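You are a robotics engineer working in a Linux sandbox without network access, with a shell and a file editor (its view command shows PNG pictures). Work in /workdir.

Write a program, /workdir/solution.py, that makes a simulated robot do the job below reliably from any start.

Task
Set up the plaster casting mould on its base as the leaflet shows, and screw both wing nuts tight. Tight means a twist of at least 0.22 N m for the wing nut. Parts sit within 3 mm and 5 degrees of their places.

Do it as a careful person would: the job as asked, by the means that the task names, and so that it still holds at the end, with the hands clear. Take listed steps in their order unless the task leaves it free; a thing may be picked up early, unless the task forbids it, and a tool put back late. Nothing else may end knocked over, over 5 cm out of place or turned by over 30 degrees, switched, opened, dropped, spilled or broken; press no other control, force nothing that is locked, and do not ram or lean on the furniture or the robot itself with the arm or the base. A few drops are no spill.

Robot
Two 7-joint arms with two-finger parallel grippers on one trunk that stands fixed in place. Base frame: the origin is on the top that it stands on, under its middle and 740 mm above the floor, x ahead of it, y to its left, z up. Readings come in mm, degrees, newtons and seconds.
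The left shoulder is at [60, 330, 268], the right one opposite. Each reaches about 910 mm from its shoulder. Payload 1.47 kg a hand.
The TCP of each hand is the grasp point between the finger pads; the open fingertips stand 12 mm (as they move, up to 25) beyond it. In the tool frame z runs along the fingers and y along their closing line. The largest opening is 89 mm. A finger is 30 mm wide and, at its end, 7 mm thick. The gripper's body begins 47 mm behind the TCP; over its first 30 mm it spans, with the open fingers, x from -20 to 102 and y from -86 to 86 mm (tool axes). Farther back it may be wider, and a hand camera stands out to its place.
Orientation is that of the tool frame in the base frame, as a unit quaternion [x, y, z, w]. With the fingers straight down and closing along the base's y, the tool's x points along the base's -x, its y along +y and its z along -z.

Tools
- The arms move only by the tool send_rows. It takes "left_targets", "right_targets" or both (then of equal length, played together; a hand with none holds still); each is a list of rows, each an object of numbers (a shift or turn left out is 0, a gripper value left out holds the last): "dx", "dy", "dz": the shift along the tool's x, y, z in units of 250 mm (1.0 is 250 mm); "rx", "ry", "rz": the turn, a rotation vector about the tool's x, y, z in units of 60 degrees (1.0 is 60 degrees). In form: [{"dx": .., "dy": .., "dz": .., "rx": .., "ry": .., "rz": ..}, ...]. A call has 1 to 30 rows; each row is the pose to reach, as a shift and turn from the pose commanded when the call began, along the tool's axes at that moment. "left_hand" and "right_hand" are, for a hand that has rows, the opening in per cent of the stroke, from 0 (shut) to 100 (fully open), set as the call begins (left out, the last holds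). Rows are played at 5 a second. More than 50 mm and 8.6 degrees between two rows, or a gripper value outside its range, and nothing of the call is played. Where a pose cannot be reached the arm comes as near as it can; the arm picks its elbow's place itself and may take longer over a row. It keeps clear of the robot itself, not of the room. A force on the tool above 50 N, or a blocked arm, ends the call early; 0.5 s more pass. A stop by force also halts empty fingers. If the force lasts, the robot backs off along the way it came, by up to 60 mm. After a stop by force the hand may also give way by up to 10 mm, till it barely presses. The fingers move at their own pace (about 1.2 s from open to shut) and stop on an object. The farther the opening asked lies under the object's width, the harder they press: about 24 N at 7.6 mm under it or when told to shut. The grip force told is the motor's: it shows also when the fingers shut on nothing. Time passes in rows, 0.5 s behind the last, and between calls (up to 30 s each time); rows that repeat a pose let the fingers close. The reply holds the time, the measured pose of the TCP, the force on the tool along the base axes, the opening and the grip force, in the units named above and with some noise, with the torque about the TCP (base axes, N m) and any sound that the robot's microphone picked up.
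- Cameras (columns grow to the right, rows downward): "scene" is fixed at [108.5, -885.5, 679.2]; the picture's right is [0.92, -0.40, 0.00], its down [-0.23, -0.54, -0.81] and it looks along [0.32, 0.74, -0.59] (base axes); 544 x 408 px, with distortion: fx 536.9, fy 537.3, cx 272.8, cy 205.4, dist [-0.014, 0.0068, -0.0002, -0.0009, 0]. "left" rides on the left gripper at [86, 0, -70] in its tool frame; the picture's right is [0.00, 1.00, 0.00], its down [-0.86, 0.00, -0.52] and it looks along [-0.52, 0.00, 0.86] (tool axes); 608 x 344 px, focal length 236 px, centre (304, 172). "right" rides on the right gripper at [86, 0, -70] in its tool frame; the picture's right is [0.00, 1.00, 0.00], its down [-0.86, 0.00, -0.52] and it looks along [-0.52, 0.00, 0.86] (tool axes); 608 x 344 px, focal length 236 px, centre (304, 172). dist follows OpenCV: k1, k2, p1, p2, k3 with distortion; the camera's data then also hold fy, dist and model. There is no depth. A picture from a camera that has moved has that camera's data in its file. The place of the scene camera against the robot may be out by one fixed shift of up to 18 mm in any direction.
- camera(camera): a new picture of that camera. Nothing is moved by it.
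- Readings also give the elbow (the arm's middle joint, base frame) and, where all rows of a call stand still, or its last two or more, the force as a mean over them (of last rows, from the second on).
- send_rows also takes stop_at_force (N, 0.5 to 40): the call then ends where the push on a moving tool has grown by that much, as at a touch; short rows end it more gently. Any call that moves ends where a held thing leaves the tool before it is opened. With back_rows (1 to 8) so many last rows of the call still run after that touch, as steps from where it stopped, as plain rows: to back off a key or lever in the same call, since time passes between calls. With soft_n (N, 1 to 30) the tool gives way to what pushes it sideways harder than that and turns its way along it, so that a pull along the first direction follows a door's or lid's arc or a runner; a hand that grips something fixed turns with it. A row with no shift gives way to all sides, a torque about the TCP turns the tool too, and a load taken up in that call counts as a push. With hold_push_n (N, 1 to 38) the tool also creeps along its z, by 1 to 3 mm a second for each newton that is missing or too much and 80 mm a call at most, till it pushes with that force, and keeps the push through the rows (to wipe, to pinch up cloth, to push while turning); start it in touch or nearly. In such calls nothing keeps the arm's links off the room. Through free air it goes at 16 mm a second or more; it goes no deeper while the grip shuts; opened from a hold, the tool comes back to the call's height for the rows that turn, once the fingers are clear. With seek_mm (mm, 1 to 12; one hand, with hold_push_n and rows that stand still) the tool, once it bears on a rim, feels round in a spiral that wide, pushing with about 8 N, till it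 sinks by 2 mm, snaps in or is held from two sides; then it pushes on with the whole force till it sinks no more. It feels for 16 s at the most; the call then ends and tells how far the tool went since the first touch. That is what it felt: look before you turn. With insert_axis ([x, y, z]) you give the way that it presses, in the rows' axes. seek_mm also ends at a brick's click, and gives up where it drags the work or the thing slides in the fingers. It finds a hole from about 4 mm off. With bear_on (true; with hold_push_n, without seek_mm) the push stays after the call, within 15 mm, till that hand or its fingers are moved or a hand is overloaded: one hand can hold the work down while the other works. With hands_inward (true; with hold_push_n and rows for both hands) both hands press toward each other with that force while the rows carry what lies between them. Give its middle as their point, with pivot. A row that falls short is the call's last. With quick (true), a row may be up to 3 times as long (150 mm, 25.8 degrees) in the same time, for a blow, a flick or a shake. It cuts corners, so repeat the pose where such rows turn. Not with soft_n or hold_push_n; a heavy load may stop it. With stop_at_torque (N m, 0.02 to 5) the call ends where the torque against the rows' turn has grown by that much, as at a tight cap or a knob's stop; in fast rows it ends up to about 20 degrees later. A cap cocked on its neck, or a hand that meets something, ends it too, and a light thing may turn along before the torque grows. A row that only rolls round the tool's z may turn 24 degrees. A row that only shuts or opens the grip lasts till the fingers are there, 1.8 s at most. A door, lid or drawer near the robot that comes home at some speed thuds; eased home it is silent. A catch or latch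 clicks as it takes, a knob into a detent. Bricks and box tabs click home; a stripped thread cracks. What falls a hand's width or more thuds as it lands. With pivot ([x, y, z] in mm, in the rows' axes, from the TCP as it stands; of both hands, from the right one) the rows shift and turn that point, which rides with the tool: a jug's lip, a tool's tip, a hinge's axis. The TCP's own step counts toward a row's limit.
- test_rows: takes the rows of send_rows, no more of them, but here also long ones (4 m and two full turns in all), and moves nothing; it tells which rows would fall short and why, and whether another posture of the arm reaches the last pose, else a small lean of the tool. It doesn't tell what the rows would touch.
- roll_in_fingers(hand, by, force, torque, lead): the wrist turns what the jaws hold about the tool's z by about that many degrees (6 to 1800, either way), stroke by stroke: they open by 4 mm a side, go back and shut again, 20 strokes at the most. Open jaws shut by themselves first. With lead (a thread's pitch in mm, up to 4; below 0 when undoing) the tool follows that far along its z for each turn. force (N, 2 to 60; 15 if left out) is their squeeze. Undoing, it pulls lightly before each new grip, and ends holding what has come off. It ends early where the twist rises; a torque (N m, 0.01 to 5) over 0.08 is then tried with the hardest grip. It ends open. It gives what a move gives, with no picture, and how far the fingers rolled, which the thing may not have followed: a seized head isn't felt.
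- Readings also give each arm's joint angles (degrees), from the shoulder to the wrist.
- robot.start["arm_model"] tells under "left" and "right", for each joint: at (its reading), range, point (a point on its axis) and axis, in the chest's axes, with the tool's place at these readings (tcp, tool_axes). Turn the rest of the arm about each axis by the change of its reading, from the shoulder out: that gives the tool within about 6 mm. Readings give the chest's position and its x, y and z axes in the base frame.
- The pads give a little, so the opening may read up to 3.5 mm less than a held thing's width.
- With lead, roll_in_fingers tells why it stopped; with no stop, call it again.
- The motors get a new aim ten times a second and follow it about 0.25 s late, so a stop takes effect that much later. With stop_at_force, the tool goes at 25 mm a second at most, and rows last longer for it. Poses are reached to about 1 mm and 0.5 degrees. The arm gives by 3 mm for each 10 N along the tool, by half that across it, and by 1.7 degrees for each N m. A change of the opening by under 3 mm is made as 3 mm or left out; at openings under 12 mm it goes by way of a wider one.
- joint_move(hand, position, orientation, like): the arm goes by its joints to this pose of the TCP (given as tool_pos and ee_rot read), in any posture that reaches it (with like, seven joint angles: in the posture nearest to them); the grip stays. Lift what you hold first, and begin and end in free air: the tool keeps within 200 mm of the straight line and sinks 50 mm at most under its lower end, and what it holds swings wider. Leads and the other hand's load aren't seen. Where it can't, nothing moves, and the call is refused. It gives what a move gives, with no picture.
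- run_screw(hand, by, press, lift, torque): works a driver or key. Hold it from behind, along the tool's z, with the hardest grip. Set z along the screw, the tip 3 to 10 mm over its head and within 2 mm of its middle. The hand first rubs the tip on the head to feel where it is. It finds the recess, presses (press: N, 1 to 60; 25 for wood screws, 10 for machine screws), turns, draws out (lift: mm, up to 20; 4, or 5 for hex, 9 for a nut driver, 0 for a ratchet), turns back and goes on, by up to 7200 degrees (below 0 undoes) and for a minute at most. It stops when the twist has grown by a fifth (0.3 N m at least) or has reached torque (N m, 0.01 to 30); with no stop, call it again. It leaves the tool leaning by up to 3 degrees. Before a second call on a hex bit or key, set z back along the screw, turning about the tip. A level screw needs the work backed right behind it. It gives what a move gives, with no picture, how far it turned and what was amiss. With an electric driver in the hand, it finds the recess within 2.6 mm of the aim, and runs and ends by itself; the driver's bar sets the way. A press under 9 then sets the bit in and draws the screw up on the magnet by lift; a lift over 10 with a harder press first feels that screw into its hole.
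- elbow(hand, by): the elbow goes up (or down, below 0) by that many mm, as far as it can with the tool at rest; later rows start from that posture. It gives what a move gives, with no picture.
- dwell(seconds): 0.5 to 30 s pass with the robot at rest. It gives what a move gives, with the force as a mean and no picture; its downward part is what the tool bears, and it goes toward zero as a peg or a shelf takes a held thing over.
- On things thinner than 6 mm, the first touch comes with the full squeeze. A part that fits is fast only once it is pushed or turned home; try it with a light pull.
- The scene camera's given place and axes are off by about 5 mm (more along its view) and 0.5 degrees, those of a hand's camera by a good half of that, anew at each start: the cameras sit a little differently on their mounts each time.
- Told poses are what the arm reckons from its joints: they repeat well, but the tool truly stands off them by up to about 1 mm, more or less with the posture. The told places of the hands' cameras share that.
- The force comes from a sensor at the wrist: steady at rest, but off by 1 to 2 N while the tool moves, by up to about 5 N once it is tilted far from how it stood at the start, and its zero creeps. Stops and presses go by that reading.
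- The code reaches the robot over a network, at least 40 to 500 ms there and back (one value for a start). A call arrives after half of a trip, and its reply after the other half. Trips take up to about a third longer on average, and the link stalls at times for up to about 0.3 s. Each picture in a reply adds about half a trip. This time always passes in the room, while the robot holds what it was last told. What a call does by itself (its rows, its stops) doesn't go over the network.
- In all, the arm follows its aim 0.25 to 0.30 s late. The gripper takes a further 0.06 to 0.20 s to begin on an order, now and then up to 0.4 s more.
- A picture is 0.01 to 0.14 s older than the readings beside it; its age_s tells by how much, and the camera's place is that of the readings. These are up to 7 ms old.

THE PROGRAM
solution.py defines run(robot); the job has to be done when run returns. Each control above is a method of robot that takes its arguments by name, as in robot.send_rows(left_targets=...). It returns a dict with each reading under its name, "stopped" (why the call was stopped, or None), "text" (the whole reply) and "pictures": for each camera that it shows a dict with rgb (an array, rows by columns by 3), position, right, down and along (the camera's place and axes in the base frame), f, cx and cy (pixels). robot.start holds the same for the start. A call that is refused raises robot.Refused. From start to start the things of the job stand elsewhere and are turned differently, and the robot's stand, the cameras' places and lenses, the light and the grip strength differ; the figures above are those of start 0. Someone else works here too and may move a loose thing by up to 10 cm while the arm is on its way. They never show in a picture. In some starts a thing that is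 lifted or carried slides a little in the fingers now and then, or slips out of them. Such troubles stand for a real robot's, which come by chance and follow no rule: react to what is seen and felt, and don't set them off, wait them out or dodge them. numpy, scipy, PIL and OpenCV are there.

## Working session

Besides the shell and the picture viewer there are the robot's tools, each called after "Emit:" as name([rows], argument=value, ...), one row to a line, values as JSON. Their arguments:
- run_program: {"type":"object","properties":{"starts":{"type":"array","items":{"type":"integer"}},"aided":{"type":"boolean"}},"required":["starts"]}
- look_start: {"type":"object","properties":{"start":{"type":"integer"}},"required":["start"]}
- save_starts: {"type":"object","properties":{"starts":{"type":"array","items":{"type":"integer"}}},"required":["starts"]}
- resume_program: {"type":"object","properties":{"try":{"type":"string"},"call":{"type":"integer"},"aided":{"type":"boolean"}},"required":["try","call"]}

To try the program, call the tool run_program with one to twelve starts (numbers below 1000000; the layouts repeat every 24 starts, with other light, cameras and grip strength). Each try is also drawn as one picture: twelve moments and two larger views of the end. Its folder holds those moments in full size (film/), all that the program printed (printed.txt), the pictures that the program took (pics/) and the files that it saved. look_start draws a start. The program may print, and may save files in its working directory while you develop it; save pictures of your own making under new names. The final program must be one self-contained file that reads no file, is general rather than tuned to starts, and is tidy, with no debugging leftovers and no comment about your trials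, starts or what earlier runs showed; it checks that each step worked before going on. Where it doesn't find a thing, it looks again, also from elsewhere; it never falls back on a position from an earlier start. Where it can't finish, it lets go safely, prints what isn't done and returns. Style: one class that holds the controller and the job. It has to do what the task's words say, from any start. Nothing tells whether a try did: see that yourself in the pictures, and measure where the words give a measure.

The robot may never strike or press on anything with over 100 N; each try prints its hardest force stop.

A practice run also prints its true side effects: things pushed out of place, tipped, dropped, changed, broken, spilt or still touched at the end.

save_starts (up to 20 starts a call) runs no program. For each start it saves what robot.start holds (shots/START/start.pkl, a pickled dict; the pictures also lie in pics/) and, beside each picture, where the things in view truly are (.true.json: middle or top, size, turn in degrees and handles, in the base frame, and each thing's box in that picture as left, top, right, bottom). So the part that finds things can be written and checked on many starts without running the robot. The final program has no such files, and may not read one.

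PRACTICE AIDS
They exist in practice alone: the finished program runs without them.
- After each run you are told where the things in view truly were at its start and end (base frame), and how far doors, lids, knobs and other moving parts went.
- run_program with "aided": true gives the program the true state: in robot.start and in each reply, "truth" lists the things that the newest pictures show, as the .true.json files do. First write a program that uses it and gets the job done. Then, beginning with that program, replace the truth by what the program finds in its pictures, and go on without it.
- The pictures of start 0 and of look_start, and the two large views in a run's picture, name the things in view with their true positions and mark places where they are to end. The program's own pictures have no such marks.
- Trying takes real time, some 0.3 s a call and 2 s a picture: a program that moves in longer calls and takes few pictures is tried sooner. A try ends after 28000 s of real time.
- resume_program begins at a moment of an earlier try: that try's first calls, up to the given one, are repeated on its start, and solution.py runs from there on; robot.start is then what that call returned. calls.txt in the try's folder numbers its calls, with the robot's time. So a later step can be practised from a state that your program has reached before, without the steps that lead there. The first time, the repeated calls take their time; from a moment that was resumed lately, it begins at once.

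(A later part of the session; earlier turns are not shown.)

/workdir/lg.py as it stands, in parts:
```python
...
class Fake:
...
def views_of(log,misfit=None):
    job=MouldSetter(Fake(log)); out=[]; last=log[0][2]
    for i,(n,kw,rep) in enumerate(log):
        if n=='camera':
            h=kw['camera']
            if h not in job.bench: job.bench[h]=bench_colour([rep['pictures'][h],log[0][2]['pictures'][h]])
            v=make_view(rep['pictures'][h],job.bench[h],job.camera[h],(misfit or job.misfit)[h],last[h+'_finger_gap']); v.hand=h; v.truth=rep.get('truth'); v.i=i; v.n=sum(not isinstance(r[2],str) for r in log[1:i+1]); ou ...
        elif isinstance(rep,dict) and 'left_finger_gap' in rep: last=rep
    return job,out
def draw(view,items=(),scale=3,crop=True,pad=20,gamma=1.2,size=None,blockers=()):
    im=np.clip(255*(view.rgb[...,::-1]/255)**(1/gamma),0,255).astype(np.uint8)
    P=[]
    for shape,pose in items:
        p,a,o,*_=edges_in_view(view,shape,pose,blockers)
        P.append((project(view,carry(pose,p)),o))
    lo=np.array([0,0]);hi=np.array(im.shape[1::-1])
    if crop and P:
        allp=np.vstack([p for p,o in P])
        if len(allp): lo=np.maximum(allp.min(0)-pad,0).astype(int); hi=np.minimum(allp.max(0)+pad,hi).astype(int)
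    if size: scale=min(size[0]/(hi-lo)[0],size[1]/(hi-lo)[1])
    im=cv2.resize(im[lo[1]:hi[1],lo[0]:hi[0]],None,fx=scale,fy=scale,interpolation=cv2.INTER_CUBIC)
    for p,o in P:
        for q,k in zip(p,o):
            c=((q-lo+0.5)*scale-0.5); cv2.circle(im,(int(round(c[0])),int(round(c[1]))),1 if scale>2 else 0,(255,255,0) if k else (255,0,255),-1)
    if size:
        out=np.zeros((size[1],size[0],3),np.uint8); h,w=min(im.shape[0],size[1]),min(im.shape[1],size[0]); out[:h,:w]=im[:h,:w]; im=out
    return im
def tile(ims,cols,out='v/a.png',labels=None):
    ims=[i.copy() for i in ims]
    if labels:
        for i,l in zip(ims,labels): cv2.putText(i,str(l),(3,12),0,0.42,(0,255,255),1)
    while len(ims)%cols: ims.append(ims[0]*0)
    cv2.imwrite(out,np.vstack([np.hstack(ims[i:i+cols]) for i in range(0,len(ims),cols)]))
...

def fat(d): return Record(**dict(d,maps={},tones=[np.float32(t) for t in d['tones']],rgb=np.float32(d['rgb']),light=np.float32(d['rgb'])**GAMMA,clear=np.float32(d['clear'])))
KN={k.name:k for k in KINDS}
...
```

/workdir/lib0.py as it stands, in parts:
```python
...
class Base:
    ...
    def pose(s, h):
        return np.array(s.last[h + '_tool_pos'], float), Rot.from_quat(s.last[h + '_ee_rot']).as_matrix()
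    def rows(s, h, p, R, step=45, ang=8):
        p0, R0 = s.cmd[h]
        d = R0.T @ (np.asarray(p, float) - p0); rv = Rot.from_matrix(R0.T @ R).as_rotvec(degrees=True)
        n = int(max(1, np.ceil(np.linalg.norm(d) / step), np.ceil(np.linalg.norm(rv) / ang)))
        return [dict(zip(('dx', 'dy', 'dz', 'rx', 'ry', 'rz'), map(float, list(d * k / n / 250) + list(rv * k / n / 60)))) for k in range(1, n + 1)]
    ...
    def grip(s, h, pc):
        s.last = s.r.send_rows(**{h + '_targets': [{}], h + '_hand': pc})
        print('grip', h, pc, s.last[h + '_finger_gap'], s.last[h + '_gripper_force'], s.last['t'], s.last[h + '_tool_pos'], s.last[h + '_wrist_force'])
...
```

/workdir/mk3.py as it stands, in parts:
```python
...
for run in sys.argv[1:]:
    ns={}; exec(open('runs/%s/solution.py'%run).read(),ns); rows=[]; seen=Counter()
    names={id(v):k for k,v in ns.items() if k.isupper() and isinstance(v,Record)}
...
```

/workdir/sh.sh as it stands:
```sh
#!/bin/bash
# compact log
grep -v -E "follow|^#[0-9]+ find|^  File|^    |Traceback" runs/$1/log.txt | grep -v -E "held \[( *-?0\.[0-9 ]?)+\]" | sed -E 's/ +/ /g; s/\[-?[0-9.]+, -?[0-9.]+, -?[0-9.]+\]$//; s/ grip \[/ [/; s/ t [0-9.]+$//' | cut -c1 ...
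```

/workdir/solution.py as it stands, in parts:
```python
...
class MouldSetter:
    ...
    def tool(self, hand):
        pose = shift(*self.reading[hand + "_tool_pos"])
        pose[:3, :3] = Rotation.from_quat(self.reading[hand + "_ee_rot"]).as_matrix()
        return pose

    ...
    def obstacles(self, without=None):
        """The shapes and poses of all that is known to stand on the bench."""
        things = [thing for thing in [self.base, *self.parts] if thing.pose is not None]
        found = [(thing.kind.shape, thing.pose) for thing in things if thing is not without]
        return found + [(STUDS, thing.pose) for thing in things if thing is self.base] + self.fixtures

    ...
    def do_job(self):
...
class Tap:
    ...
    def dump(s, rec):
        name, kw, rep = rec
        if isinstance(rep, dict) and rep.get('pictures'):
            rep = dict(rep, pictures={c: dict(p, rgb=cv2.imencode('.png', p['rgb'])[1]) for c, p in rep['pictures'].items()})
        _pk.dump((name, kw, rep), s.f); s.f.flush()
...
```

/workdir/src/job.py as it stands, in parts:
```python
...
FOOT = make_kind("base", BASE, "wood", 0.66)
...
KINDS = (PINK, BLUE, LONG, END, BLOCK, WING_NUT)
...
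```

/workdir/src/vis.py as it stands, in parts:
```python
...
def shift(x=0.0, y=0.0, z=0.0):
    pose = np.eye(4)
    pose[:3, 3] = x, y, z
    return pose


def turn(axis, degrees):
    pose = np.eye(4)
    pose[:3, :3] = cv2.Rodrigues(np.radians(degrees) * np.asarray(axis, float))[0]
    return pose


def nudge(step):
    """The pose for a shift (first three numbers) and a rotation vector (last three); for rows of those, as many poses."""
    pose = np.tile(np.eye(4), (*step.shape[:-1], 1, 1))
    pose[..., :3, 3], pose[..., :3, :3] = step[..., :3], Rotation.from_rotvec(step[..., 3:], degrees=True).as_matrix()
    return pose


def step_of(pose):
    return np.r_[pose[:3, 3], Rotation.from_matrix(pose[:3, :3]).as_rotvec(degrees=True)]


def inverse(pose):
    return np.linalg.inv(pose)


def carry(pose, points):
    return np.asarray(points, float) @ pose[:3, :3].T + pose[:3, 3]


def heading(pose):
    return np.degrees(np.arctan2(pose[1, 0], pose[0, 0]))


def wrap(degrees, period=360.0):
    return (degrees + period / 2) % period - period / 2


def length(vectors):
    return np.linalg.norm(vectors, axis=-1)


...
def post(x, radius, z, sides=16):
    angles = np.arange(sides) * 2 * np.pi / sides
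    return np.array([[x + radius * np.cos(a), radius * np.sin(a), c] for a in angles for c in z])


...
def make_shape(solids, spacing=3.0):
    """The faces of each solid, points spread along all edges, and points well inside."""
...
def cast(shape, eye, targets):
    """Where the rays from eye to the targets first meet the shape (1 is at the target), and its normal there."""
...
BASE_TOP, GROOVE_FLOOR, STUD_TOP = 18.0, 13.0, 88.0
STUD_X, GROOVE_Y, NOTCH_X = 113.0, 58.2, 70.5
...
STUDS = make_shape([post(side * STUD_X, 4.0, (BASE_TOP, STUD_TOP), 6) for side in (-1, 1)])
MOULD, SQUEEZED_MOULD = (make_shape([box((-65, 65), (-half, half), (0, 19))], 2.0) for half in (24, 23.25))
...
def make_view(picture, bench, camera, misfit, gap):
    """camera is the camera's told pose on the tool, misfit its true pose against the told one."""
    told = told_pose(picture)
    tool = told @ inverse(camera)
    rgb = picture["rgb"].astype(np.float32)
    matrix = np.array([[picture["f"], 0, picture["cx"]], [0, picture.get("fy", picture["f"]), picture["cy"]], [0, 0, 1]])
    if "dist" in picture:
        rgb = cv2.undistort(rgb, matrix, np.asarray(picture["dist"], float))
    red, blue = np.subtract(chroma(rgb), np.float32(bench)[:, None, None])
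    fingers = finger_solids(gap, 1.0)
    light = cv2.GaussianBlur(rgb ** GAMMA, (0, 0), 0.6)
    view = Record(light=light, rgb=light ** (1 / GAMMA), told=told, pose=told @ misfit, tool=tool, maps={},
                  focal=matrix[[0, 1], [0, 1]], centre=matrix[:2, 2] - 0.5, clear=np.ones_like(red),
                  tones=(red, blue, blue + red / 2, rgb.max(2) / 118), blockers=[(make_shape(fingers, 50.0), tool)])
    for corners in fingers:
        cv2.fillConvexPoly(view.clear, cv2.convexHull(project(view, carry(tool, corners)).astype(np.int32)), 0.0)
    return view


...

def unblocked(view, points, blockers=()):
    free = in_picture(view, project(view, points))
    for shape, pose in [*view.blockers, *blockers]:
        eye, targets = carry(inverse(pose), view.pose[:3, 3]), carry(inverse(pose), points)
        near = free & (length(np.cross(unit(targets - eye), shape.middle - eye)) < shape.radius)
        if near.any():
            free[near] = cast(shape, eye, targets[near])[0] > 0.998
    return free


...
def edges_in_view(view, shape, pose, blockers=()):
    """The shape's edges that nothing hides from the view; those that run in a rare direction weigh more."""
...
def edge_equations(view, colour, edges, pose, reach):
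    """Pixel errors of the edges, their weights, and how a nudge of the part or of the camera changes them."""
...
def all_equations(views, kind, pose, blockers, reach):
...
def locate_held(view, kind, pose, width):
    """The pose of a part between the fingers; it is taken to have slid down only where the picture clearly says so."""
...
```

```bash
cd /workdir && cat > mk4.py <<'E'
"""dump held / follow / confirm events of runs, with truth"""
from lg import *
import io,contextlib
def thin(v):
    d=dict(vars(v)); d.pop('maps'); d.pop('light'); d['rgb']=np.float16(d['rgb']); d['tones']=[np.float16(t) for t in d['tones']]; d['clear']=np.uint8(d['clear']); d['blockers']=list(d['blockers']); return d
class Stop(Exception): pass
for run in sys.argv[1:]:
    ns={}; exec(open('runs/%s/solution.py'%run).read(),ns); rows=[]; conf=[]
    class J(ns['MouldSetter']):
        nsearch=0
        def picture(s,h):
            v=super().picture(h); v.truth=s.robot.truth; v.n=s.robot.n; return v
        def note(s,what,*a):
            if what=='held':
                load,v=a
                rows.append(dict(view=thin(v),kind=load.part.kind.name,prior=v.tool@load.held,est=load.part.pose,width=load.grip.width,grip=load.grip.pose,base=s.base.pose,run=run))
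        def stand_back(s,hand):
            V=super().stand_back(hand); s.lastV=V; return V
        def confirm(s,hand,part,seat):
            s.lastV=None
            try: super().confirm(hand,part,seat)
            finally:
                if s.lastV: conf.append(dict(view=thin(s.lastV[0]),kind=part.kind.name,base=s.base.pose,seat=seat,others=s.obstacles(part),run=run))
        def search(s,part):
            s.nsearch+=1
            if s.nsearch>3: raise Stop()
            return super().search(part)
    j=J(Fake(load(run)))
    try:
        with contextlib.redirect_stdout(io.StringIO()): j.do_job()
    except Exception as e: print(run,repr(e)[:80])
    pickle.dump(rows,open('data/held_%s.pk'%run,'wb')); pickle.dump(conf,open('data/conf_%s.pk'%run,'wb')); print(run,len(rows),len(conf))
E
export OMP_NUM_THREADS=1 OPENBLAS_NUM_THREADS=1
(python mk4.py 033_start111 033_start112 033_start115 033_start110 031_start146 031_start148 031_start126 031_start110 > /tmp/a.txt 2>&1 &) ; timeout 570 python mk4.py 033_start153 033_start116 033_start126 033_start114 031_start155 031_start112 031_start111 031_start153 2>&1 | tail; cat /tmp/a.txt
```

```text
(no output)
```

```bash
cd /workdir; ls -la data/held_* | awk '{print $5,$9}'; cat /tmp/a.txt; ps aux | grep mk4 | head -3
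```

```text
144811635 data/held_033_start111.pk
47226463 data/held_033_start112.pk
94447461 data/held_033_start115.pk
62962014 data/held_033_start116.pk
116487155 data/held_033_start153.pk
agent    10917  0.0  0.0   4320  2692 ?        S    23:19   0:00 grep mk4
```

```bash
cd /workdir && export OMP_NUM_THREADS=1 OPENBLAS_NUM_THREADS=1; sed -i 's/s.nsearch>3/s.nsearch>1/' mk4.py; (python mk4.py 031_start155 033_start126 031_start112 031_start111 031_start153 033_start114 > /tmp/b.txt 2>&1 &) ; cat > t66.py <<'E'
from lg import *
def truth_of(row):
    mid=carry(row['est'],KN[row['kind']].shape.middle)
    T=[t for t in row['view']['truth'] if row['kind'].split()[0] in t['name']]
    return min(T,key=lambda t:length(np.array(t['centre'])-mid)) if T else None
if __name__=='__main__':
  for f in sorted(glob.glob('data/held_*')):
    for r in pickle.load(open(f,'rb')):
        if r['kind'] in sys.argv[1:]:
            k=KN[r['kind']]; t=truth_of(r); d=step_of(inverse(r['view']['tool'])@r['est']@inverse(r['prior'])@r['view']['tool'])
            mid=carry(r['est'],k.shape.middle); e=(mid-t['centre'])@r['est'][:3,:3]
            tilt=np.degrees(np.arccos(r['est'][2,2]))
            if abs(d[[2,4]]).max()>1 or abs(e).max()>1.6 or abs(tilt-t['tilt'])>1.3: print(r['run'][:3],r['run'][9:],r['view']['n'],'g',r['grip'][0,3].round(),'d',d[[0,2,4]].round(1),'err',e.round(1),'tilt %.1f'%tilt,t['tilt'],t['foot_top_z'])
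E
python t66.py "end board" "long board" | head -70
```

```text
033 110 91 g 0.0 d [-0.9  0.8 -1.5] err [-1.7  1.1 -1.2] tilt 1.3 0 [156.0, 205.0]
033 110 93 g 0.0 d [-0. -0.  0.] err [-1.7  0.1 -0.5] tilt 0.3 1 [48.0, 101.0]
033 111 159 g 0.0 d [ 0.4  0.7 -4. ] err [-2.5 -0.1  3.8] tilt 4.2 0 [152.0, 201.0]
033 111 161 g 0.0 d [-0.3  2.4  3.9] err [-0.1  0.5  1.2] tilt 3.6 4 [40.0, 102.0]
033 111 204 g 0.0 d [ 1.1  3.3 -0.2] err [ 2.2 -1.4  1. ] tilt 0.4 0 [150.0, 201.0]
033 111 259 g 29.0 d [-0.9  1.4  2.8] err [ 0.5 -0.3 -0.3] tilt 2.7 3 [64.0, 116.0]
033 112 98 g -0.0 d [ 1.3  0.1 -0. ] err [-1.7  0.   4.5] tilt 0.2 0 [44.0, 94.0]
033 112 104 g -0.0 d [-0.9  3.8 -0.9] err [-0.5 -0.4 -0.1] tilt 1.0 1 [39.0, 91.0]
033 112 154 g 0.0 d [ 0.3  4.9 -1.4] err [ 0.  -0.3  1.3] tilt 1.4 0 [149.0, 198.0]
033 112 156 g 0.0 d [-0.5  0.7  1.8] err [-0.2  0.5  0.9] tilt 2.0 1 [45.0, 99.0]
033 112 209 g -29.0 d [0.4 1.8 3.2] err [-2.2  0.  -4. ] tilt 2.9 1 [74.0, 119.0]
033 112 214 g -29.0 d [-1.6 -0.  -0. ] err [ 0.4 -0.  -3. ] tilt 0.8 1 [72.0, 118.0]
033 115 92 g 0.0 d [-0.2 10.7 -0.5] err [ 0.6  0.3 -0.2] tilt 0.5 0 [145.0, 195.0]
033 115 149 g 0.0 d [-0.3  2.7  0.2] err [-0.   0.1 -0.3] tilt 0.4 1 [40.0, 93.0]
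033 115 171 g 29.0 d [-0.5  1.4  2.7] err [-0.6 -0.6  0. ] tilt 2.8 3 [155.0, 206.0]
033 115 194 g 29.0 d [ 0.5 -0.3  1.2] err [ 0.8  0.2 -0.2] tilt 1.4 0 [74.0, 119.0]
033 115 204 g 29.0 d [0.1 0.7 1.3] err [ 1.9  0.  -2.5] tilt 1.1 2 [69.0, 118.0]
033 116 96 g -0.0 d [-0.5  1.2 -0.7] err [ 0.8  0.3 -1.2] tilt 0.4 0 [48.0, 98.0]
033 116 165 g 29.0 d [ 1.  -2.8  5. ] err [3.5 1.2 3.2] tilt 5.0 4 [66.0, 120.0]
033 116 173 g 29.0 d [-2.3  2.6 -0. ] err [1.4 0.7 0.8] tilt 0.2 0 [64.0, 109.0]
033 116 196 g 29.0 d [0.5 0.8 2.5] err [ 1.7 -0.3 -2.1] tilt 2.3 0 [74.0, 119.0]
033 116 200 g 29.0 d [-0. -0.  0.] err [ 1.3 -0.1 -2. ] tilt 0.1 2 [69.0, 120.0]
033 116 204 g 29.0 d [-0.  0.  0.] err [ 1.5 -0.  -2.7] tilt 0.1 2 [69.0, 120.0]
033 153 111 g 0.0 d [-1.2  5.8  0.4] err [0.4 0.2 0.1] tilt 0.4 0 [150.0, 200.0]
033 153 163 g 29.0 d [0.3 2.1 3.4] err [ 1.9 -1.1 -3.7] tilt 3.3 1 [73.0, 119.0]
033 153 167 g 29.0 d [-0.1 -0.   0. ] err [ 2.  -0.8 -3.7] tilt 0.2 4 [69.0, 124.0]
033 153 171 g 29.0 d [-0. -0.  0.] err [ 1.7 -0.7 -3.8] tilt 0.2 4 [69.0, 124.0]
033 153 176 g 29.0 d [-2.4 -0.  -0. ] err [-0.7 -0.7 -2.5] tilt 0.8 0 [74.0, 119.0]
033 153 180 g 29.0 d [ 0.  0. -0.] err [ 0.1 -0.6 -2.8] tilt 0.7 0 [73.0, 118.0]
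033 153 184 g 29.0 d [ 0.1 -0.1  0.1] err [-0.8 -0.4 -3. ] tilt 0.8 0 [73.0, 118.0]
033 153 188 g 29.0 d [-0.1  0.  -0.1] err [ 0.2 -0.6 -2.4] tilt 0.7 0 [73.0, 118.0]
033 153 192 g 29.0 d [ 0.1 -0.   0. ] err [-0.3 -0.7 -2.2] tilt 0.8 0 [73.0, 118.0]
033 153 197 g 29.0 d [-0.1  0.  -0.1] err [-0.1 -0.4 -2.6] tilt 0.7 0 [73.0, 118.0]
033 153 202 g 29.0 d [ 0.2 -0.1  0.1] err [ 0.3 -1.  -2.3] tilt 0.8 0 [73.0, 118.0]
033 153 207 g 29.0 d [-0.3 -0.   0. ] err [-0.4 -1.3 -2.7] tilt 0.3 1 [72.0, 120.0]
```

```bash
cd /workdir && cat > t67.py <<'E'
from t66 import *
ims=[];lab=[]
for a in sys.argv[1:]:
    run,ns=a.split(':')
    for r in pickle.load(open('data/held_%s.pk'%run,'rb')):
        if str(r['view']['n']) in ns.split(','):
            v=fat(r['view']); k=KN[r['kind']]
            ims+= [draw(v,[],crop=False,scale=1.25,gamma=1.5),draw(v,[(k.shape,r['est'])],crop=False,scale=1.25,gamma=1.5)]; lab+=[a,v.n]
tile(ims,2,labels=lab)
E
python t67.py 033_start153:161,163 033_start112:209
```

```text
(no output)
```

View /workdir/v/a.png

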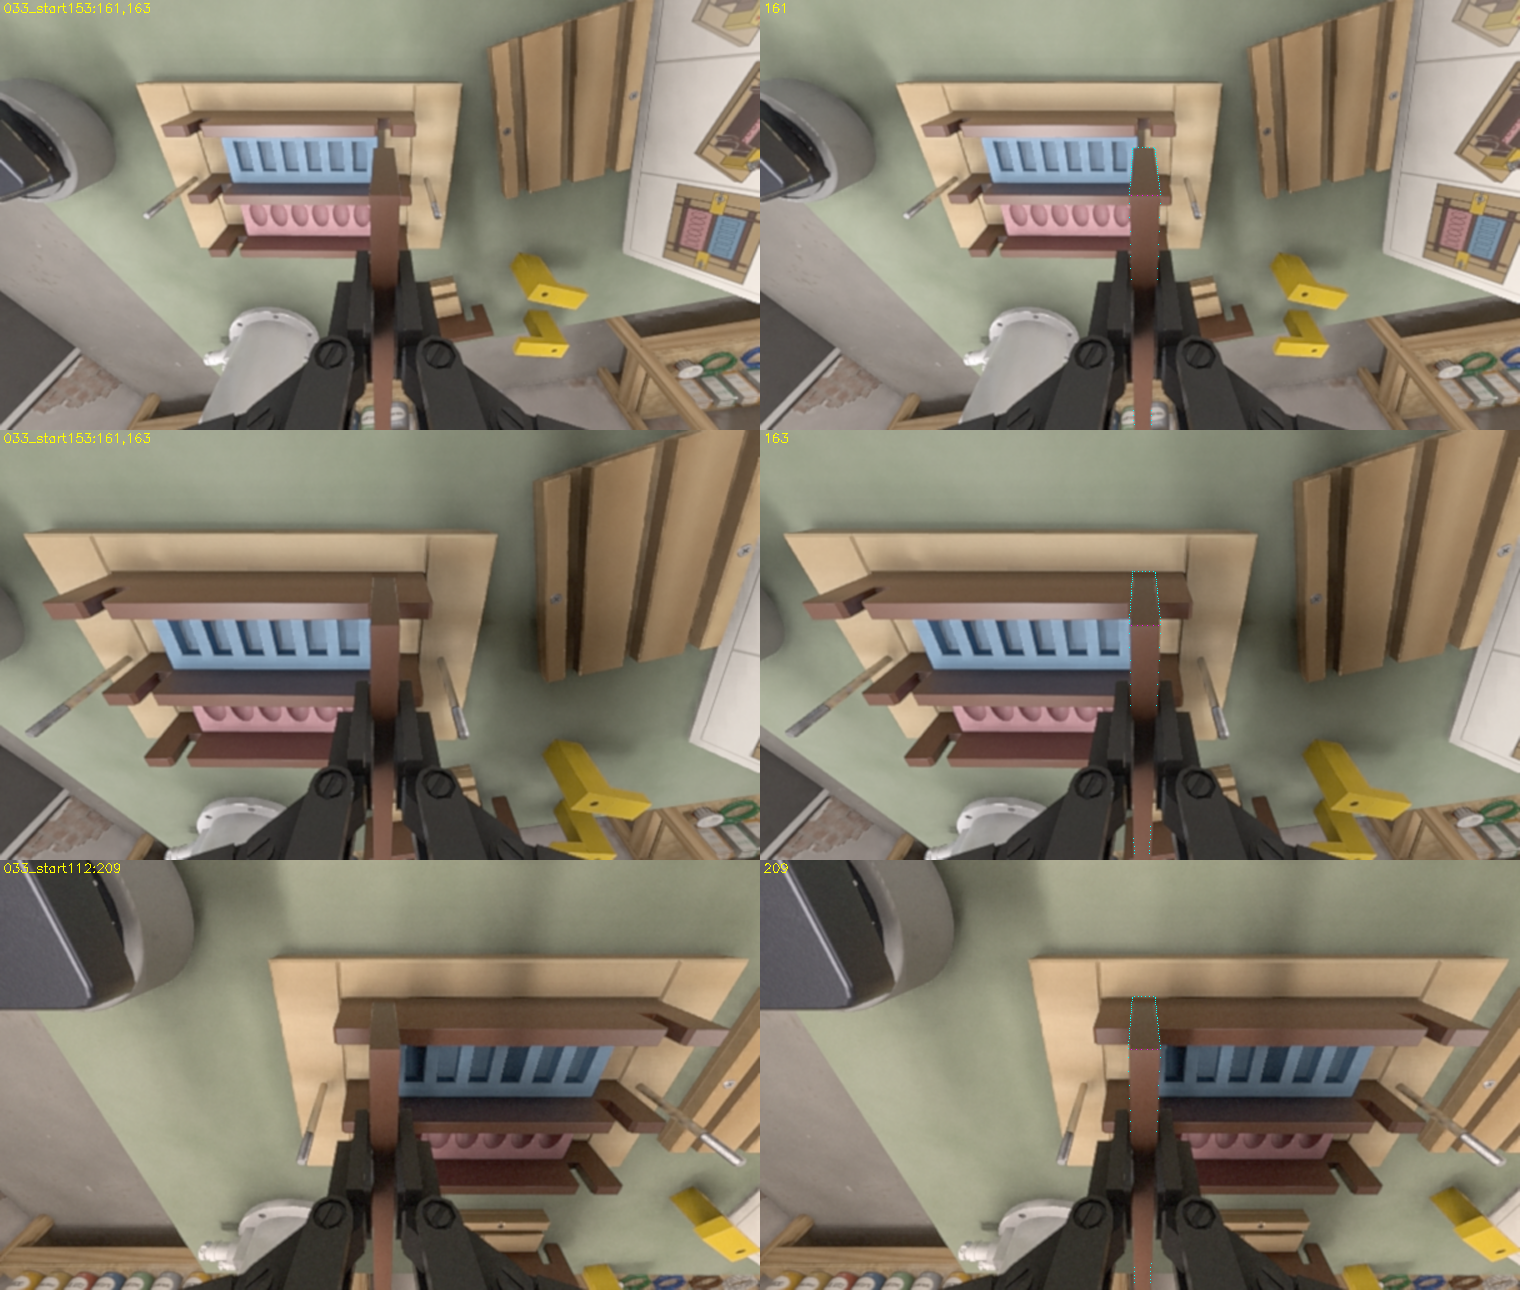

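```bash
cd /workdir && cat > t68.py <<'E'
from lg import *
# true offset of the held board from its seat (base axes) at each touch
run=sys.argv[1]; a,b=map(int,sys.argv[2:4]); name=sys.argv[4]
n=0; rel=None; last=None
for nm,kw,rep in load(run)[1:]:
    if isinstance(rep,str): continue
    n+=1
    if not a<=n<=b or nm=='test_rows': continue
    if nm=='camera':
        h=kw['camera']; T=rep['truth']; base=[t for t in T if 'base' in t['name']][0]; B=shift(*base['centre'][:2])@turn(Z,base['yaw'])
        t=max([t for t in T if name in t['name']],key=lambda t:t['centre'][2]); rel=np.array(t['centre'])-last[h+'_tool_pos']
        print(n,'cam base',base['centre'][:2],base['yaw'],'part yaw',wrap(t['yaw']-base['yaw'],180),'tilt',t['tilt'],'longs',[(*carry(inverse(B),u['centre']).round(1).tolist(),u['tilt']) for u in T if 'long' in u['name'] and u['centre'][0]<400])
    else:
        last=rep
        if rel is not None: print(n,'   ',carry(inverse(B),rel+rep[h+'_tool_pos']).round(1),rep[h+'_wrist_force'],'STOP' if rep['stopped'] else '')
E
python t68.py 033_start153 160 212 "end b" | cut -c1-170 | grep -E "cam|STOP"; ./sh.sh 033_start153 900 | sed -n 7p
```

```text
TAKE end board right [ 29. -0. 49. 0. -0. 180.] gap 31 cost 10.5 #146 | #161 held [-1.1 0. -0.1 0. 0.6 0.2] | #163 held [ 0.3 -0.1 2.1 0. 3.4 0.1] | #165 peck 42.0  | #169 peck 42.8  | #173 peck 21.5  | #174 firm 18.3  | #176 held [-2.4 0.3 -0. -0. -0. -0.1] | #178 peck 38.9  | #182 peck 39.1  | #186 peck 40.5  | #190 peck 40.8  | #194 peck 18.9  | #195 firm 18.9  | #199 peck 18.8  | #200 firm 18.8  | #204 peck 19.5  | #205 firm 19.4  | #209 peck 16.6  | #210 firm -2.5  | #213 OK[ 1.1 0.8 1.1 -0.1 -0.3 0.1] q0.49Traceback (most recent call last):
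  File "/workdir/t68.py", line 11, in <module>
    t=max([t for t in T if name in t['name']],key=lambda t:t['centre'][2]); rel=np.array(t['centre'])-last[h+'_tool_pos']
                                                                                                      ~~~~^^^^^^^^^^^^^^^
TypeError: 'NoneType' object is not subscriptable
```

```bash
cd /workdir && sed -i 's/    if not a<=n<=b or nm==.test_rows.: continue/    if n<a and nm not in ("camera","test_rows"): last=rep\n&/' t68.py; python t68.py 033_start153 160 212 "end b" | cut -c1-170 | grep -E "cam|STOP"
```

```text
161 cam base [219.0, -106.0] 163.0 part yaw -90.0 tilt 0 longs [(1.1, -58.2, 38.0, 0), (0.2, 57.6, 38.0, 0), (0.0, -0.0, 38.0, 0)]
163 cam base [219.0, -106.0] 163.0 part yaw -90.0 tilt 1 longs [(1.1, -58.2, 38.0, 0), (0.2, 57.6, 38.0, 0), (0.0, -0.0, 38.0, 0)]
165     [-70.8  -1.   84.8] [-0.2, -0.3, -0.8] STOP
167 cam base [219.0, -106.0] 163.0 part yaw -90.0 tilt 4 longs [(0.1, -58.5, 38.0, 0), (0.2, 57.6, 38.0, 0), (0.0, -0.0, 38.0, 0)]
169     [-73.3   0.3  87.3] [-0.1, -0.2, -0.8] STOP
171 cam base [219.0, -106.0] 163.0 part yaw -90.0 tilt 4 longs [(-0.8, -58.8, 38.0, 0), (0.2, 57.6, 38.0, 0), (0.0, -0.0, 38.0, 0)]
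173     [-70.4   0.4  66.5] [0.1, -0.4, 0.3] STOP
174     [-70.7  -2.2  63.3] [-0.3, -0.2, -0.9] STOP
176 cam base [219.0, -106.0] 163.0 part yaw -90.0 tilt 0 longs [(0.1, -58.5, 38.0, 0), (-0.1, 58.5, 38.0, 0), (0.0, -0.0, 38.0, 0)]
178     [-72.   -4.6  81.9] [-0.4, -0.1, -1.0] STOP
180 cam base [219.0, -106.0] 163.0 part yaw -90.0 tilt 0 longs [(-1.1, -57.9, 38.0, 0), (-0.8, 57.3, 38.0, 0), (-1.0, -0.3, 38.0, 0)]
182     [-72.3  -6.2  82.4] [-0.8, -0.2, -1.0] STOP
184 cam base [219.0, -106.0] 163.0 part yaw -90.0 tilt 0 longs [(-0.8, -58.8, 38.0, 0), (-0.8, 57.3, 38.0, 0), (-1.0, -0.3, 38.0, 0)]
186     [-73.5  -3.7  83.9] [-1.0, 0.3, -0.2] STOP
188 cam base [219.0, -106.0] 163.0 part yaw -90.0 tilt 0 longs [(-0.8, -58.8, 38.0, 0), (-0.8, 57.3, 38.0, 0), (-1.0, -0.3, 38.0, 0)]
190     [-73.9  -6.   83.8] [-0.2, -0.4, 0.2] STOP
192 cam base [219.0, -106.0] 163.0 part yaw -90.0 tilt 0 longs [(-0.8, -58.8, 38.0, 0), (-0.8, 57.3, 38.0, 0), (-1.0, -0.3, 38.0, 0)]
194     [-70.7  -3.8  61.9] [0.0, -0.5, 0.1] STOP
195     [-70.6  -4.1  61.9] [-0.5, -0.3, 0.2] STOP
197 cam base [219.0, -106.0] 163.0 part yaw -90.0 tilt 0 longs [(0.1, -58.5, 38.0, 0), (-0.8, 57.3, 38.0, 0), (-1.0, -0.3, 38.0, 0)]
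199     [-72.1  -6.6  62.2] [-0.3, -0.1, -0.1] STOP
200     [-72.2  -7.1  62.2] [-0.6, 0.2, -0.4] STOP
202 cam base [219.0, -106.0] 163.0 part yaw -90.0 tilt 0 longs [(-0.8, -58.8, 38.0, 0), (-0.8, 57.3, 38.0, 0), (-1.0, -0.3, 38.0, 0)]
204     [-75.1  -1.9  62.3] [-0.4, -0.3, -0.2] STOP
205     [-74.7  -1.3  62.2] [-0.8, -0.3, 1.0] STOP
207 cam base [219.0, -106.0] 163.0 part yaw -90.0 tilt 1 longs [(-0.8, -58.8, 38.0, 0), (-0.8, 57.3, 38.0, 0), (-1.0, -0.3, 38.0, 0)]
209     [-69.6  -1.5  60.5] [-0.3, -0.3, -1.1] STOP
```

```bash
cd /workdir && cat /tmp/a.txt /tmp/b.txt; ls data/held_* | wc -l; ps aux | grep mk4 | grep -v grep | wc -l; cat > t69.py <<'E'
from lg import *
PEG = make_shape([np.vstack([post(0, 4.0, (0, 4.5), 12), post(0, 2.6, (7,), 12)])])
def events():
    for f in sorted(glob.glob('data/held_*')):
        run=f[10:-3]; C=pickle.load(open('data/conf_%s.pk'%run,'rb')); C=[(c['view']['n'],KN[c['kind']],c['seat']) for c in C]
        first=None; prev=-99
        for r in pickle.load(open(f,'rb')):
            T=[t for t in r['view']['truth'] if 'base' in t['name']]; k=KN[r['kind']]
            mid=carry(r['est'],k.shape.middle); loc=carry(inverse(r['base']),mid)
            if not T or abs(loc[0])>125 or abs(loc[1])>75: continue
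            v=fat(r['view']); v.blockers.append((k.shape,r['est']))
            high=v.tool[2,3]>190
            if high: first=v; prev=v.n; continue
            t=T[0]; B=shift(*t['centre'][:2])@turn(Z,heading(r['base'])+wrap(t['yaw']-heading(r['base']),180))
            if v.n-prev<=2: yield Record(run=run,n=v.n,kind=k,views=[first,v],before=r['base'],true=B,seat=np.r_[loc[:2],0],seated=[(kk,s) for n,kk,s in C if n<v.n])
if __name__=='__main__':
    E=list(events()); print(len(E))
    for e in E:
        for v in e.views: 
            for a in('light','rgb','clear'): setattr(v,a,np.float16(getattr(v,a)) if a!='light' else None)
            v.tones=[np.float16(t) for t in v.tones]
        e.kind=e.kind.name; e.seated=[(k.name,s) for k,s in e.seated]
    pickle.dump(E,open('data/hover.pk','wb'))
E
```

```text
033_start111 Stop()
033_start111 46 9
033_start112 Stop()
033_start112 15 5
033_start115 30 9
033_start110 Stop()
033_start110 6 3
031_start146 AttributeError("'types.SimpleNamespace' object has no attribute 'grip'")
031_start146 0 0
031_start148 AttributeError("'types.SimpleNamespace' object has no attribute 'grip'")
031_start148 0 0
031_start126 AttributeError("'types.SimpleNamespace' object has no attribute 'grip'")
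031_start126 0 0
031_start110 AttributeError("'types.SimpleNamespace' object has no attribute 'grip'")
031_start110 0 0
12
1
```

```bash
cd /workdir && export OMP_NUM_THREADS=1 OPENBLAS_NUM_THREADS=1; pkill -f mk4.py; sed -i "s/width=load.grip.width,grip=load.grip.pose/width=load.grip.width if hasattr(load,'grip') else load.width,grip=inverse(load.held)/" mk4.py; rm -f data/held_031* data/conf_031*; (python mk4.py 031_start155 033_start126 031_start112 031_start111 031_start153 033_start114 > /tmp/b.txt 2>&1 &) ; (python mk4.py 031_start146 031_start148 031_start126 031_start110 028_start113 028_start124 > /tmp/a.txt 2>&1 &); sleep 560; cat /tmp/a.txt /tmp/b.txt
```

```text
(no output)
```

```bash
cd /workdir; cat /tmp/a.txt /tmp/b.txt; ls -la data/held_* | awk '{print $5,$9}'; ps aux | grep mk4 | grep -v grep | cut -c1-200
```

```text
031_start146 27 0
031_start148 37 0
031_start126 Stop()
031_start126 28 0
031_start110 22 0
028_start113 Stop()
028_start113 18 0
028_start124 26 0
031_start155 26 0
033_start126 Stop()
033_start126 40 9
031_start112 23 0
031_start111 Stop()
031_start111 16 0
031_start153 20 0
033_start114 Stop()
033_start114 6 3
56673883 data/held_028_start113.pk
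81858185 data/held_028_start124.pk
69267247 data/held_031_start110.pk
50368451 data/held_031_start111.pk
72413040 data/held_031_start112.pk
88155455 data/held_031_start126.pk
85004566 data/held_031_start146.pk
116485745 data/held_031_start148.pk
62969145 data/held_031_start153.pk
81857385 data/held_031_start155.pk
18890364 data/held_033_start110.pk
144811635 data/held_033_start111.pk
47226463 data/held_033_start112.pk
18889999 data/held_033_start114.pk
94447461 data/held_033_start115.pk
62962014 data/held_033_start116.pk
125939378 data/held_033_start126.pk
116487155 data/held_033_start153.pk
```

```bash
cd /workdir && export OMP_NUM_THREADS=1 OPENBLAS_NUM_THREADS=1; cat > t69.py <<'E'
from lg import *
SEATS={'mould':[shift(0,y,BASE_TOP) for y in(-29,29)],'long':[shift(0,y,GROOVE_FLOOR) for y in (0,GROOVE_Y,-GROOVE_Y)],
 'end':[turn(Z,a)@shift(-NOTCH_X,0,BASE_TOP)@turn(Z,90) for a in(0,180)],'clamp':[turn(Z,a)@shift(-STUD_X,0,BASE_TOP) for a in(0,180)]}
def seated(truth,B):
    out=[]
    for t in truth:
        for k in KINDS[:5]:
            if k.name.split()[0] in t['name']:
                for s in SEATS['mould' if k.shape is MOULD else k.name.split()[0]]:
                    if length(carry(B@s,k.shape.middle)-t['centre'])<5: out.append((k.name,s))
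    return out
def events():
    for f in sorted(glob.glob('data/held_*')):
        run=f[10:-3]
        first=None; prev=-99
        for r in pickle.load(open(f,'rb')):
            T=[t for t in r['view']['truth'] if 'base' in t['name']]; k=KN[r['kind']]
            mid=carry(r['est'],k.shape.middle); loc=carry(inverse(r['base']),mid)
            if not T or abs(loc[0])>125 or abs(loc[1])>75: continue
            v=dict(r['view']); v['blockers']=v['blockers']+[(k.shape,r['est'])]
            if v['tool'][2,3]>190: first=v; prev=v['n']; before=r['base']; continue
            t=T[0]; B=shift(*t['centre'][:2])@turn(Z,heading(r['base'])+wrap(t['yaw']-heading(r['base']),180))
            if v['n']-prev<=2: yield Record(run=run,n=v['n'],kind=k.name,views=[first,v],before=before,true=B,seat=np.r_[loc[:2],0],seated=seated(first['truth']+[t for t in v['truth'] if t not in first['truth']],B))
E=list(events()); print(len(E),Counter(e.kind for e in E))
pickle.dump(E,open('data/hover.pk','wb'))
E
timeout 500 python t69.py; ls -la data/hover.pk
cat > t70.py <<'E'
from lg import *
PEG = make_shape([np.vstack([post(0, 4.0, (0, 4.5), 12), post(0, 2.6, (7,), 12)])])
def rider_eq(view,pose,blockers,reach,riders):
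    out=[]
    for shape,colour,seat in riders:
        hiders=[o for o in blockers if o[0] is not shape or length((o[1]-pose@seat)[:3,3])>20]
        points,across,*more=edges_in_view(view,shape,pose@seat,hiders)
        out.append(edge_equations(view,colour,(carry(seat,points),across@seat[:3,:3].T,*more),pose,reach))
    return out
def fit(views,pose,blockers,cam=None,riders=(),rw=1.0,vw=None,spread=(10,10,.1,.05,.05,10),scale=1.0,near=None,seat=None):
    freedom=np.eye(6)*spread; n=len(views); total=np.zeros(6+6*n); poses=[v.pose for v in views]
    cam=np.repeat(cam or (1e-3,1e-3),3)
    for reach in (3,3,2,1.5,1.5):
        A=np.eye(6+6*n); b=-total.copy()
        for i,v in enumerate(views):
            v.pose=poses[i]@nudge(cam*total[6+6*i:12+6*i])
            eq=[tuple(all_equations([v],FOOT,pose,blockers,reach))]+[(e,w*rw,s,p,c) for e,w,s,p,c in rider_eq(v,pose,blockers,reach,riders)]
            e,w,_,bp,bc=map(np.concatenate,zip(*eq)); w=w*(vw[i] if vw else 1)*scale
            S=np.zeros((len(e),6+6*n)); S[:,:6]=bp@freedom; S[:,6+6*i:12+6*i]=bc*cam
            A+=S.T@(S*w[:,None]); b+=S.T@(e*w)
        step=np.linalg.solve(A,b); total+=step; pose=pose@nudge(freedom@step[:6])
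    for v,p in zip(views,poses): v.pose=p
    return pose
def run(methods,kinds=None):
    R={}
    for e in pickle.load(open('data/hover.pk','rb')):
        if kinds and not any(k in e.kind for k in kinds): continue
        V=[fat(v) for v in e.views]; k=KN[e.kind]
        others=[(KN[n].shape,e.before@s) for n,s in e.seated]+[(STUDS,e.before)]
        e.pegs=[(PEG,'wood',shift(x,y,BASE_TOP)) for x in(-40,40) for y in(-29,29)]
        e.parts=[(KN[n].shape,KN[n].colour,s) for n,s in e.seated]
        for name,m in methods.items():
            p=m(e,V,others); d=(carry(p,e.seat)-carry(e.true,e.seat))@e.true[:3,:3]
            R.setdefault('mould' if k.shape is MOULD else e.kind,{}).setdefault(name,[]).append(d[:2])
    for k in R:
        print(k,len(R[k][name]))
        for name,d in R[k].items():
            d=np.array(d); print('   %-22s rms'%name,np.sqrt((d**2).mean(0)),'max',abs(d).max(0),'p90 %.1f'%np.percentile(length(d),90))
    return R
if __name__=='__main__':
    run({'plain':lambda e,V,o:fit(V,e.before,o),'last':lambda e,V,o:fit(V[1:],e.before,o),
     'cam.5/.25':lambda e,V,o:fit(V,e.before,o,(.5,.25)),'cam.3/.5':lambda e,V,o:fit(V,e.before,o,(.3,.5)),
     'cam last':lambda e,V,o:fit(V[1:],e.before,o,(.3,.3)),
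     'cam+riders':lambda e,V,o:fit(V,e.before,o,(.4,.3),e.pegs+e.parts)})
E
timeout 560 python t70.py
```

```text
160 Counter({'long board': 49, 'end board': 29, 'clamp': 27, 'pink mould': 19, 'wing nut': 19, 'blue mould': 17})
-rw-r--r-- 1 agent agent 1007568030 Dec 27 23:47 data/hover.pk
mould 36
   plain                  rms [1.35 0.7 ] max [3.32 1.8 ] p90 2.5
   last                   rms [1.34 0.8 ] max [3.44 1.78] p90 2.3
   cam.5/.25              rms [1.28 0.73] max [3.17 1.5 ] p90 2.3
   cam.3/.5               rms [1.41 0.9 ] max [3.52 2.12] p90 2.5
   cam last               rms [1.28 0.86] max [3.6  1.59] p90 2.0
   cam+riders             rms [1.11 0.9 ] max [3.44 2.11] p90 1.9
long board 49
   plain                  rms [0.98 0.85] max [1.94 1.86] p90 1.9
   last                   rms [1.09 0.93] max [2.39 1.91] p90 2.3
   cam.5/.25              rms [1.2  0.84] max [2.88 2.3 ] p90 2.2
   cam.3/.5               rms [1.35 0.99] max [3.22 3.2 ] p90 2.6
   cam last               rms [1.22 0.96] max [2.97 3.16] p90 2.4
   cam+riders             rms [1.11 1.07] max [2.23 2.7 ] p90 2.3
end board 29
   plain                  rms [0.56 0.93] max [1.38 2.07] p90 1.5
   last                   rms [0.62 1.1 ] max [1.57 2.71] p90 1.8
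   cam.5/.25              rms [0.76 1.05] max [1.54 2.3 ] p90 1.9
   cam.3/.5               rms [1.08 1.13] max [2.19 2.75] p90 2.2
   cam last               rms [0.92 1.14] max [2.37 2.61] p90 2.1
   cam+riders             rms [1.12 0.85] max [2.83 2.17] p90 2.2
clamp 27
   plain                  rms [0.7  0.57] max [1.34 1.15] p90 1.3
   last                   rms [0.63 0.6 ] max [1.22 1.44] p90 1.2
   cam.5/.25              rms [0.58 0.56] max [1.33 1.14] p90 1.1
   cam.3/.5               rms [1.26 0.67] max [2.77 1.45] p90 2.3
   cam last               rms [0.56 0.61] max [1.41 1.61] p90 1.2
   cam+riders             rms [1.13 0.91] max [2.96 1.68] p90 2.2
wing nut 19
   plain                  rms [0.61 1.04] max [1.16 2.08] p90 1.7
   last                   rms [0.64 0.98] max [1.13 2.02] p90 1.5
   cam.5/.25              rms [0.63 0.93] max [1.35 1.8 ] p90 1.5
   cam.3/.5               rms [0.82 0.93] max [1.44 1.78] p90 1.7
   cam last               rms [0.69 0.94] max [1.28 2.02] p90 1.4
   cam+riders             rms [0.87 1.  ] max [1.65 1.78] p90 1.8
```

```bash
cd /workdir && export OMP_NUM_THREADS=1 OPENBLAS_NUM_THREADS=1; rm data/hover.pk; cat > t71.py <<'E'
"""chains of held views per grip, with truth and what stands around"""
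from lg import *
exec(open('t69.py').read().split('def events')[0].split('\n',1)[1])
from t66 import truth_of
chains=[]
for f in sorted(glob.glob('data/held_*')):
    last=None; seen=[]
    for r in pickle.load(open(f,'rb')):
        v=r['view']; 
        if last is None or abs(inverse(v['tool'])@r['prior']-last).max()>1e-3: chains.append(Record(run=r['run'],kind=r['kind'],width=r['width'],held=inverse(v['tool'])@r['prior'],rows=[]))
        last=inverse(v['tool'])@r['est']
        seen=seated(v['truth'],r['base'])+seen
        uniq={(n,*s[:2,3].round()):(n,r['base']@s) for n,s in seen}
        mid=carry(r['est'],KN[r['kind']].shape.middle)
        chains[-1].rows.append(Record(view=v,truth=truth_of(r),others=[o for o in uniq.values() if length(carry(o[1],KN[o[0]].shape.middle)-mid)>8],est=r['est'],base=r['base']))
for name,ks in dict(boards=('long board','end board'),rest=('clamp','pink mould','blue mould','wing nut')).items():
    pickle.dump([c for c in chains if c.kind in ks],open('data/chain_%s.pk'%name,'wb'))
print(Counter(c.kind for c in chains))
E
timeout 500 python t71.py; ls -la data/chain*; sed -n 322,331p src/vis.py
```

```text
Counter({'long board': 49, 'wing nut': 40, 'end board': 29, 'clamp': 27, 'pink mould': 20, 'blue mould': 18})
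-rw-r--r-- 1 agent agent 623489611 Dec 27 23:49 data/chain_boards.pk
-rw-r--r-- 1 agent agent 771505815 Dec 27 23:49 data/chain_rest.pk
    margin = np.clip(2.0 * length(shape.middle - eye) / view.focal[0], 0.5, 1.6)
    points, across, *more = visible_edges(shape, eye, pose[2, :3], margin)
    sides = carry(pose, np.vstack([points - margin * across, points + margin * across]))
    free = unblocked(view, sides, blockers).reshape(2, -1).all(0)
    points, across, outline, top, weight = (values[free] for values in (points, across, *more))
    weight = weight / (((across @ across.T) ** 2) @ weight + 3) ** 0.6
    return points, across, outline, top, weight * len(weight) / (weight.sum() + 1e-9)


def colour_fit(inner, outer, outline, top):
```

```bash
cd /workdir && export OMP_NUM_THREADS=1 OPENBLAS_NUM_THREADS=1; python - <<'E'
v=open('src/vis.py').read()
v=v.replace('''    free = unblocked(view, sides, blockers).reshape(2, -1).all(0)
''','''    free = unblocked(view, sides, blockers).reshape(2, -1).all(0)
    if view.backdrops:
        sides = carry(pose, np.vstack([points - 2 * across, points + 2 * across]))
        free &= ~more[0] | unblocked(view, sides, view.backdrops, 9).reshape(2, -1).all(0)
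''')
v=v.replace('''def unblocked(view, points, blockers=()):
''','''def unblocked(view, points, blockers=(), reach=0.998):
''').replace("cast(shape, eye, targets[near])[0] > 0.998","cast(shape, eye, targets[near])[0] > reach")
v=v.replace("tool=tool, maps={},\n","tool=tool, maps={}, backdrops=[],\n")
open('src/vis.py','w').write(v)
E
sed -i 's/def fat(d): return Record(\*\*dict(d,maps={},/def fat(d): return Record(**dict(d,maps={},backdrops=[],/' lg.py
cat > t72.py <<'E'
from lg import *
def evaluate(name,method,verbose=True,which='boards'):
    E=[]
    for c in pickle.load(open('data/chain_%s.pk'%which,'rb')):
        k=KN[c.kind]; held=c.held
        for i,r in enumerate(c.rows):
            v=fat(r.view); prior=v.tool@held
            if v.tool[2,2]>-0.99 and i==0: break
            if method is None: p=r.est
            else: p=method(v,k,prior,c.width,r)
            held=inverse(v.tool)@p; t=r.truth
            if t is None: continue
            e=(carry(p,k.shape.middle)-t['centre'])@p[:3,:3]; tilt=np.degrees(np.arccos(p[2,2])); e=np.r_[e,tilt-t['tilt']]
            E.append((i,*e))
            if verbose and (abs(e[[0,2]]).max()>2.2 or abs(e[3])>1.6) and i<4: print('  ',c.run,v.n,c.kind,i,'d',step_of(inverse(v.tool)@p@inverse(prior)@v.tool)[[0,2,4]].round(1),'err',e.round(1),t['tilt'])
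    E=np.array(E); 
    for lab,m in (('first',E[:,0]==0),('second',E[:,0]==1),('later',E[:,0]>1)): print(name,lab,m.sum(),np.sqrt((E[m,1:]**2).mean(0)),'bad',((abs(E[m][:,[1,3]]).max(1)>2.2)|(abs(E[m,4])>1.6)).sum())
def masked(v,k,prior,width,r):
    v.backdrops=[(KN[n].shape,p) for n,p in r.others if KN[n].colour==k.colour]
    return locate_held(v,k,prior,width)
if __name__=='__main__':
    evaluate('old',None,False); evaluate('masked',masked)
E
timeout 560 python t72.py
```

```text
old first 77 [0.85 0.76 0.83 0.86] bad 5
old second 77 [1.04 0.83 1.36 1.14] bad 15
old later 42 [1.14 0.63 2.02 1.51] bad 23
   028_start113 167 end board 0 d [-1.6  2.8  0.2] err [ 0.   0.6 -3.4  0.2] 0
   028_start113 169 end board 1 d [-0. -0. -0.] err [-0.6  0.  -2.8  0.2] 0
   031_start110 173 end board 0 d [-1.1  2.2  1.1] err [-0.5 -0.2 -3.5  1.1] 0
   031_start110 175 end board 1 d [-1.6 -0.  -0. ] err [-2.6  1.2 -3.5  0.7] 0
   031_start111 116 long board 0 d [ 0.2  7.  -2.6] err [-2.3  0.5  0.   2.7] 0
   031_start111 118 long board 1 d [-0. -0.  0.] err [-2.3  0.5  0.2 -1.6] 2
   031_start146 150 end board 0 d [-0.7  2.1  0.8] err [-1.3 -1.1 -2.4  0.8] 0
   031_start146 152 end board 1 d [-0. -0.  0.] err [-1.1 -0.3 -2.4 -0.6] 1
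   031_start146 171 end board 0 d [-0.7  2.1  1.1] err [-1.1 -0.4 -3.1  1.3] 0
   031_start146 173 end board 1 d [-0.2  0.7  2.8] err [-0.1 -0.6 -5.4  2. ] 1
   033_start111 159 long board 0 d [ 0.4  0.7 -4. ] err [-2.5 -0.1  3.8  4.2] 0
   033_start111 204 long board 0 d [ 1.1  3.4 -0.2] err [ 2.2 -1.4  1.   0.5] 0
   033_start112 98 long board 1 d [ 1.3  0.1 -0. ] err [-1.6  0.   4.5  0.2] 0
   033_start112 214 end board 2 d [-1.6 -0.   0. ] err [ 2.6 -0.2 -1.3  1.1] 1
   033_start115 171 end board 0 d [-0.7 -0.   0. ] err [-2.1 -0.6  2.8 -2.8] 3
   033_start115 173 end board 1 d [-2.2 -0.   0. ] err [-3.8 -0.5  1.9  2.5] 0
   033_start126 151 long board 0 d [-0.9  3.2 -3.8] err [2.1 1.1 2.5 4. ] 0
   033_start126 153 long board 1 d [ 0. -0. -0.] err [ 1.6  0.2  2.8 -3.7] 4
   033_start126 159 long board 2 d [0.8 0.  0. ] err [ 0.8  0.   2.4 -1.7] 2
   033_start153 111 long board 0 d [-1.3  8.3  1.8] err [ 0.9  0.3 -2.4  1.8] 0
   033_start153 114 long board 1 d [0. 0. 0.] err [ 0.6 -0.1 -2.6  1.2] 0
   033_start153 116 long board 2 d [-0.2  1.3  1.1] err [ 1.2 -0.8 -3.4  2.4] 0
masked first 77 [0.9  0.77 1.19 0.94] bad 10
masked second 77 [0.89 0.82 1.27 0.71] bad 9
masked later 42 [1.39 0.6  1.13 1.52] bad 16
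```

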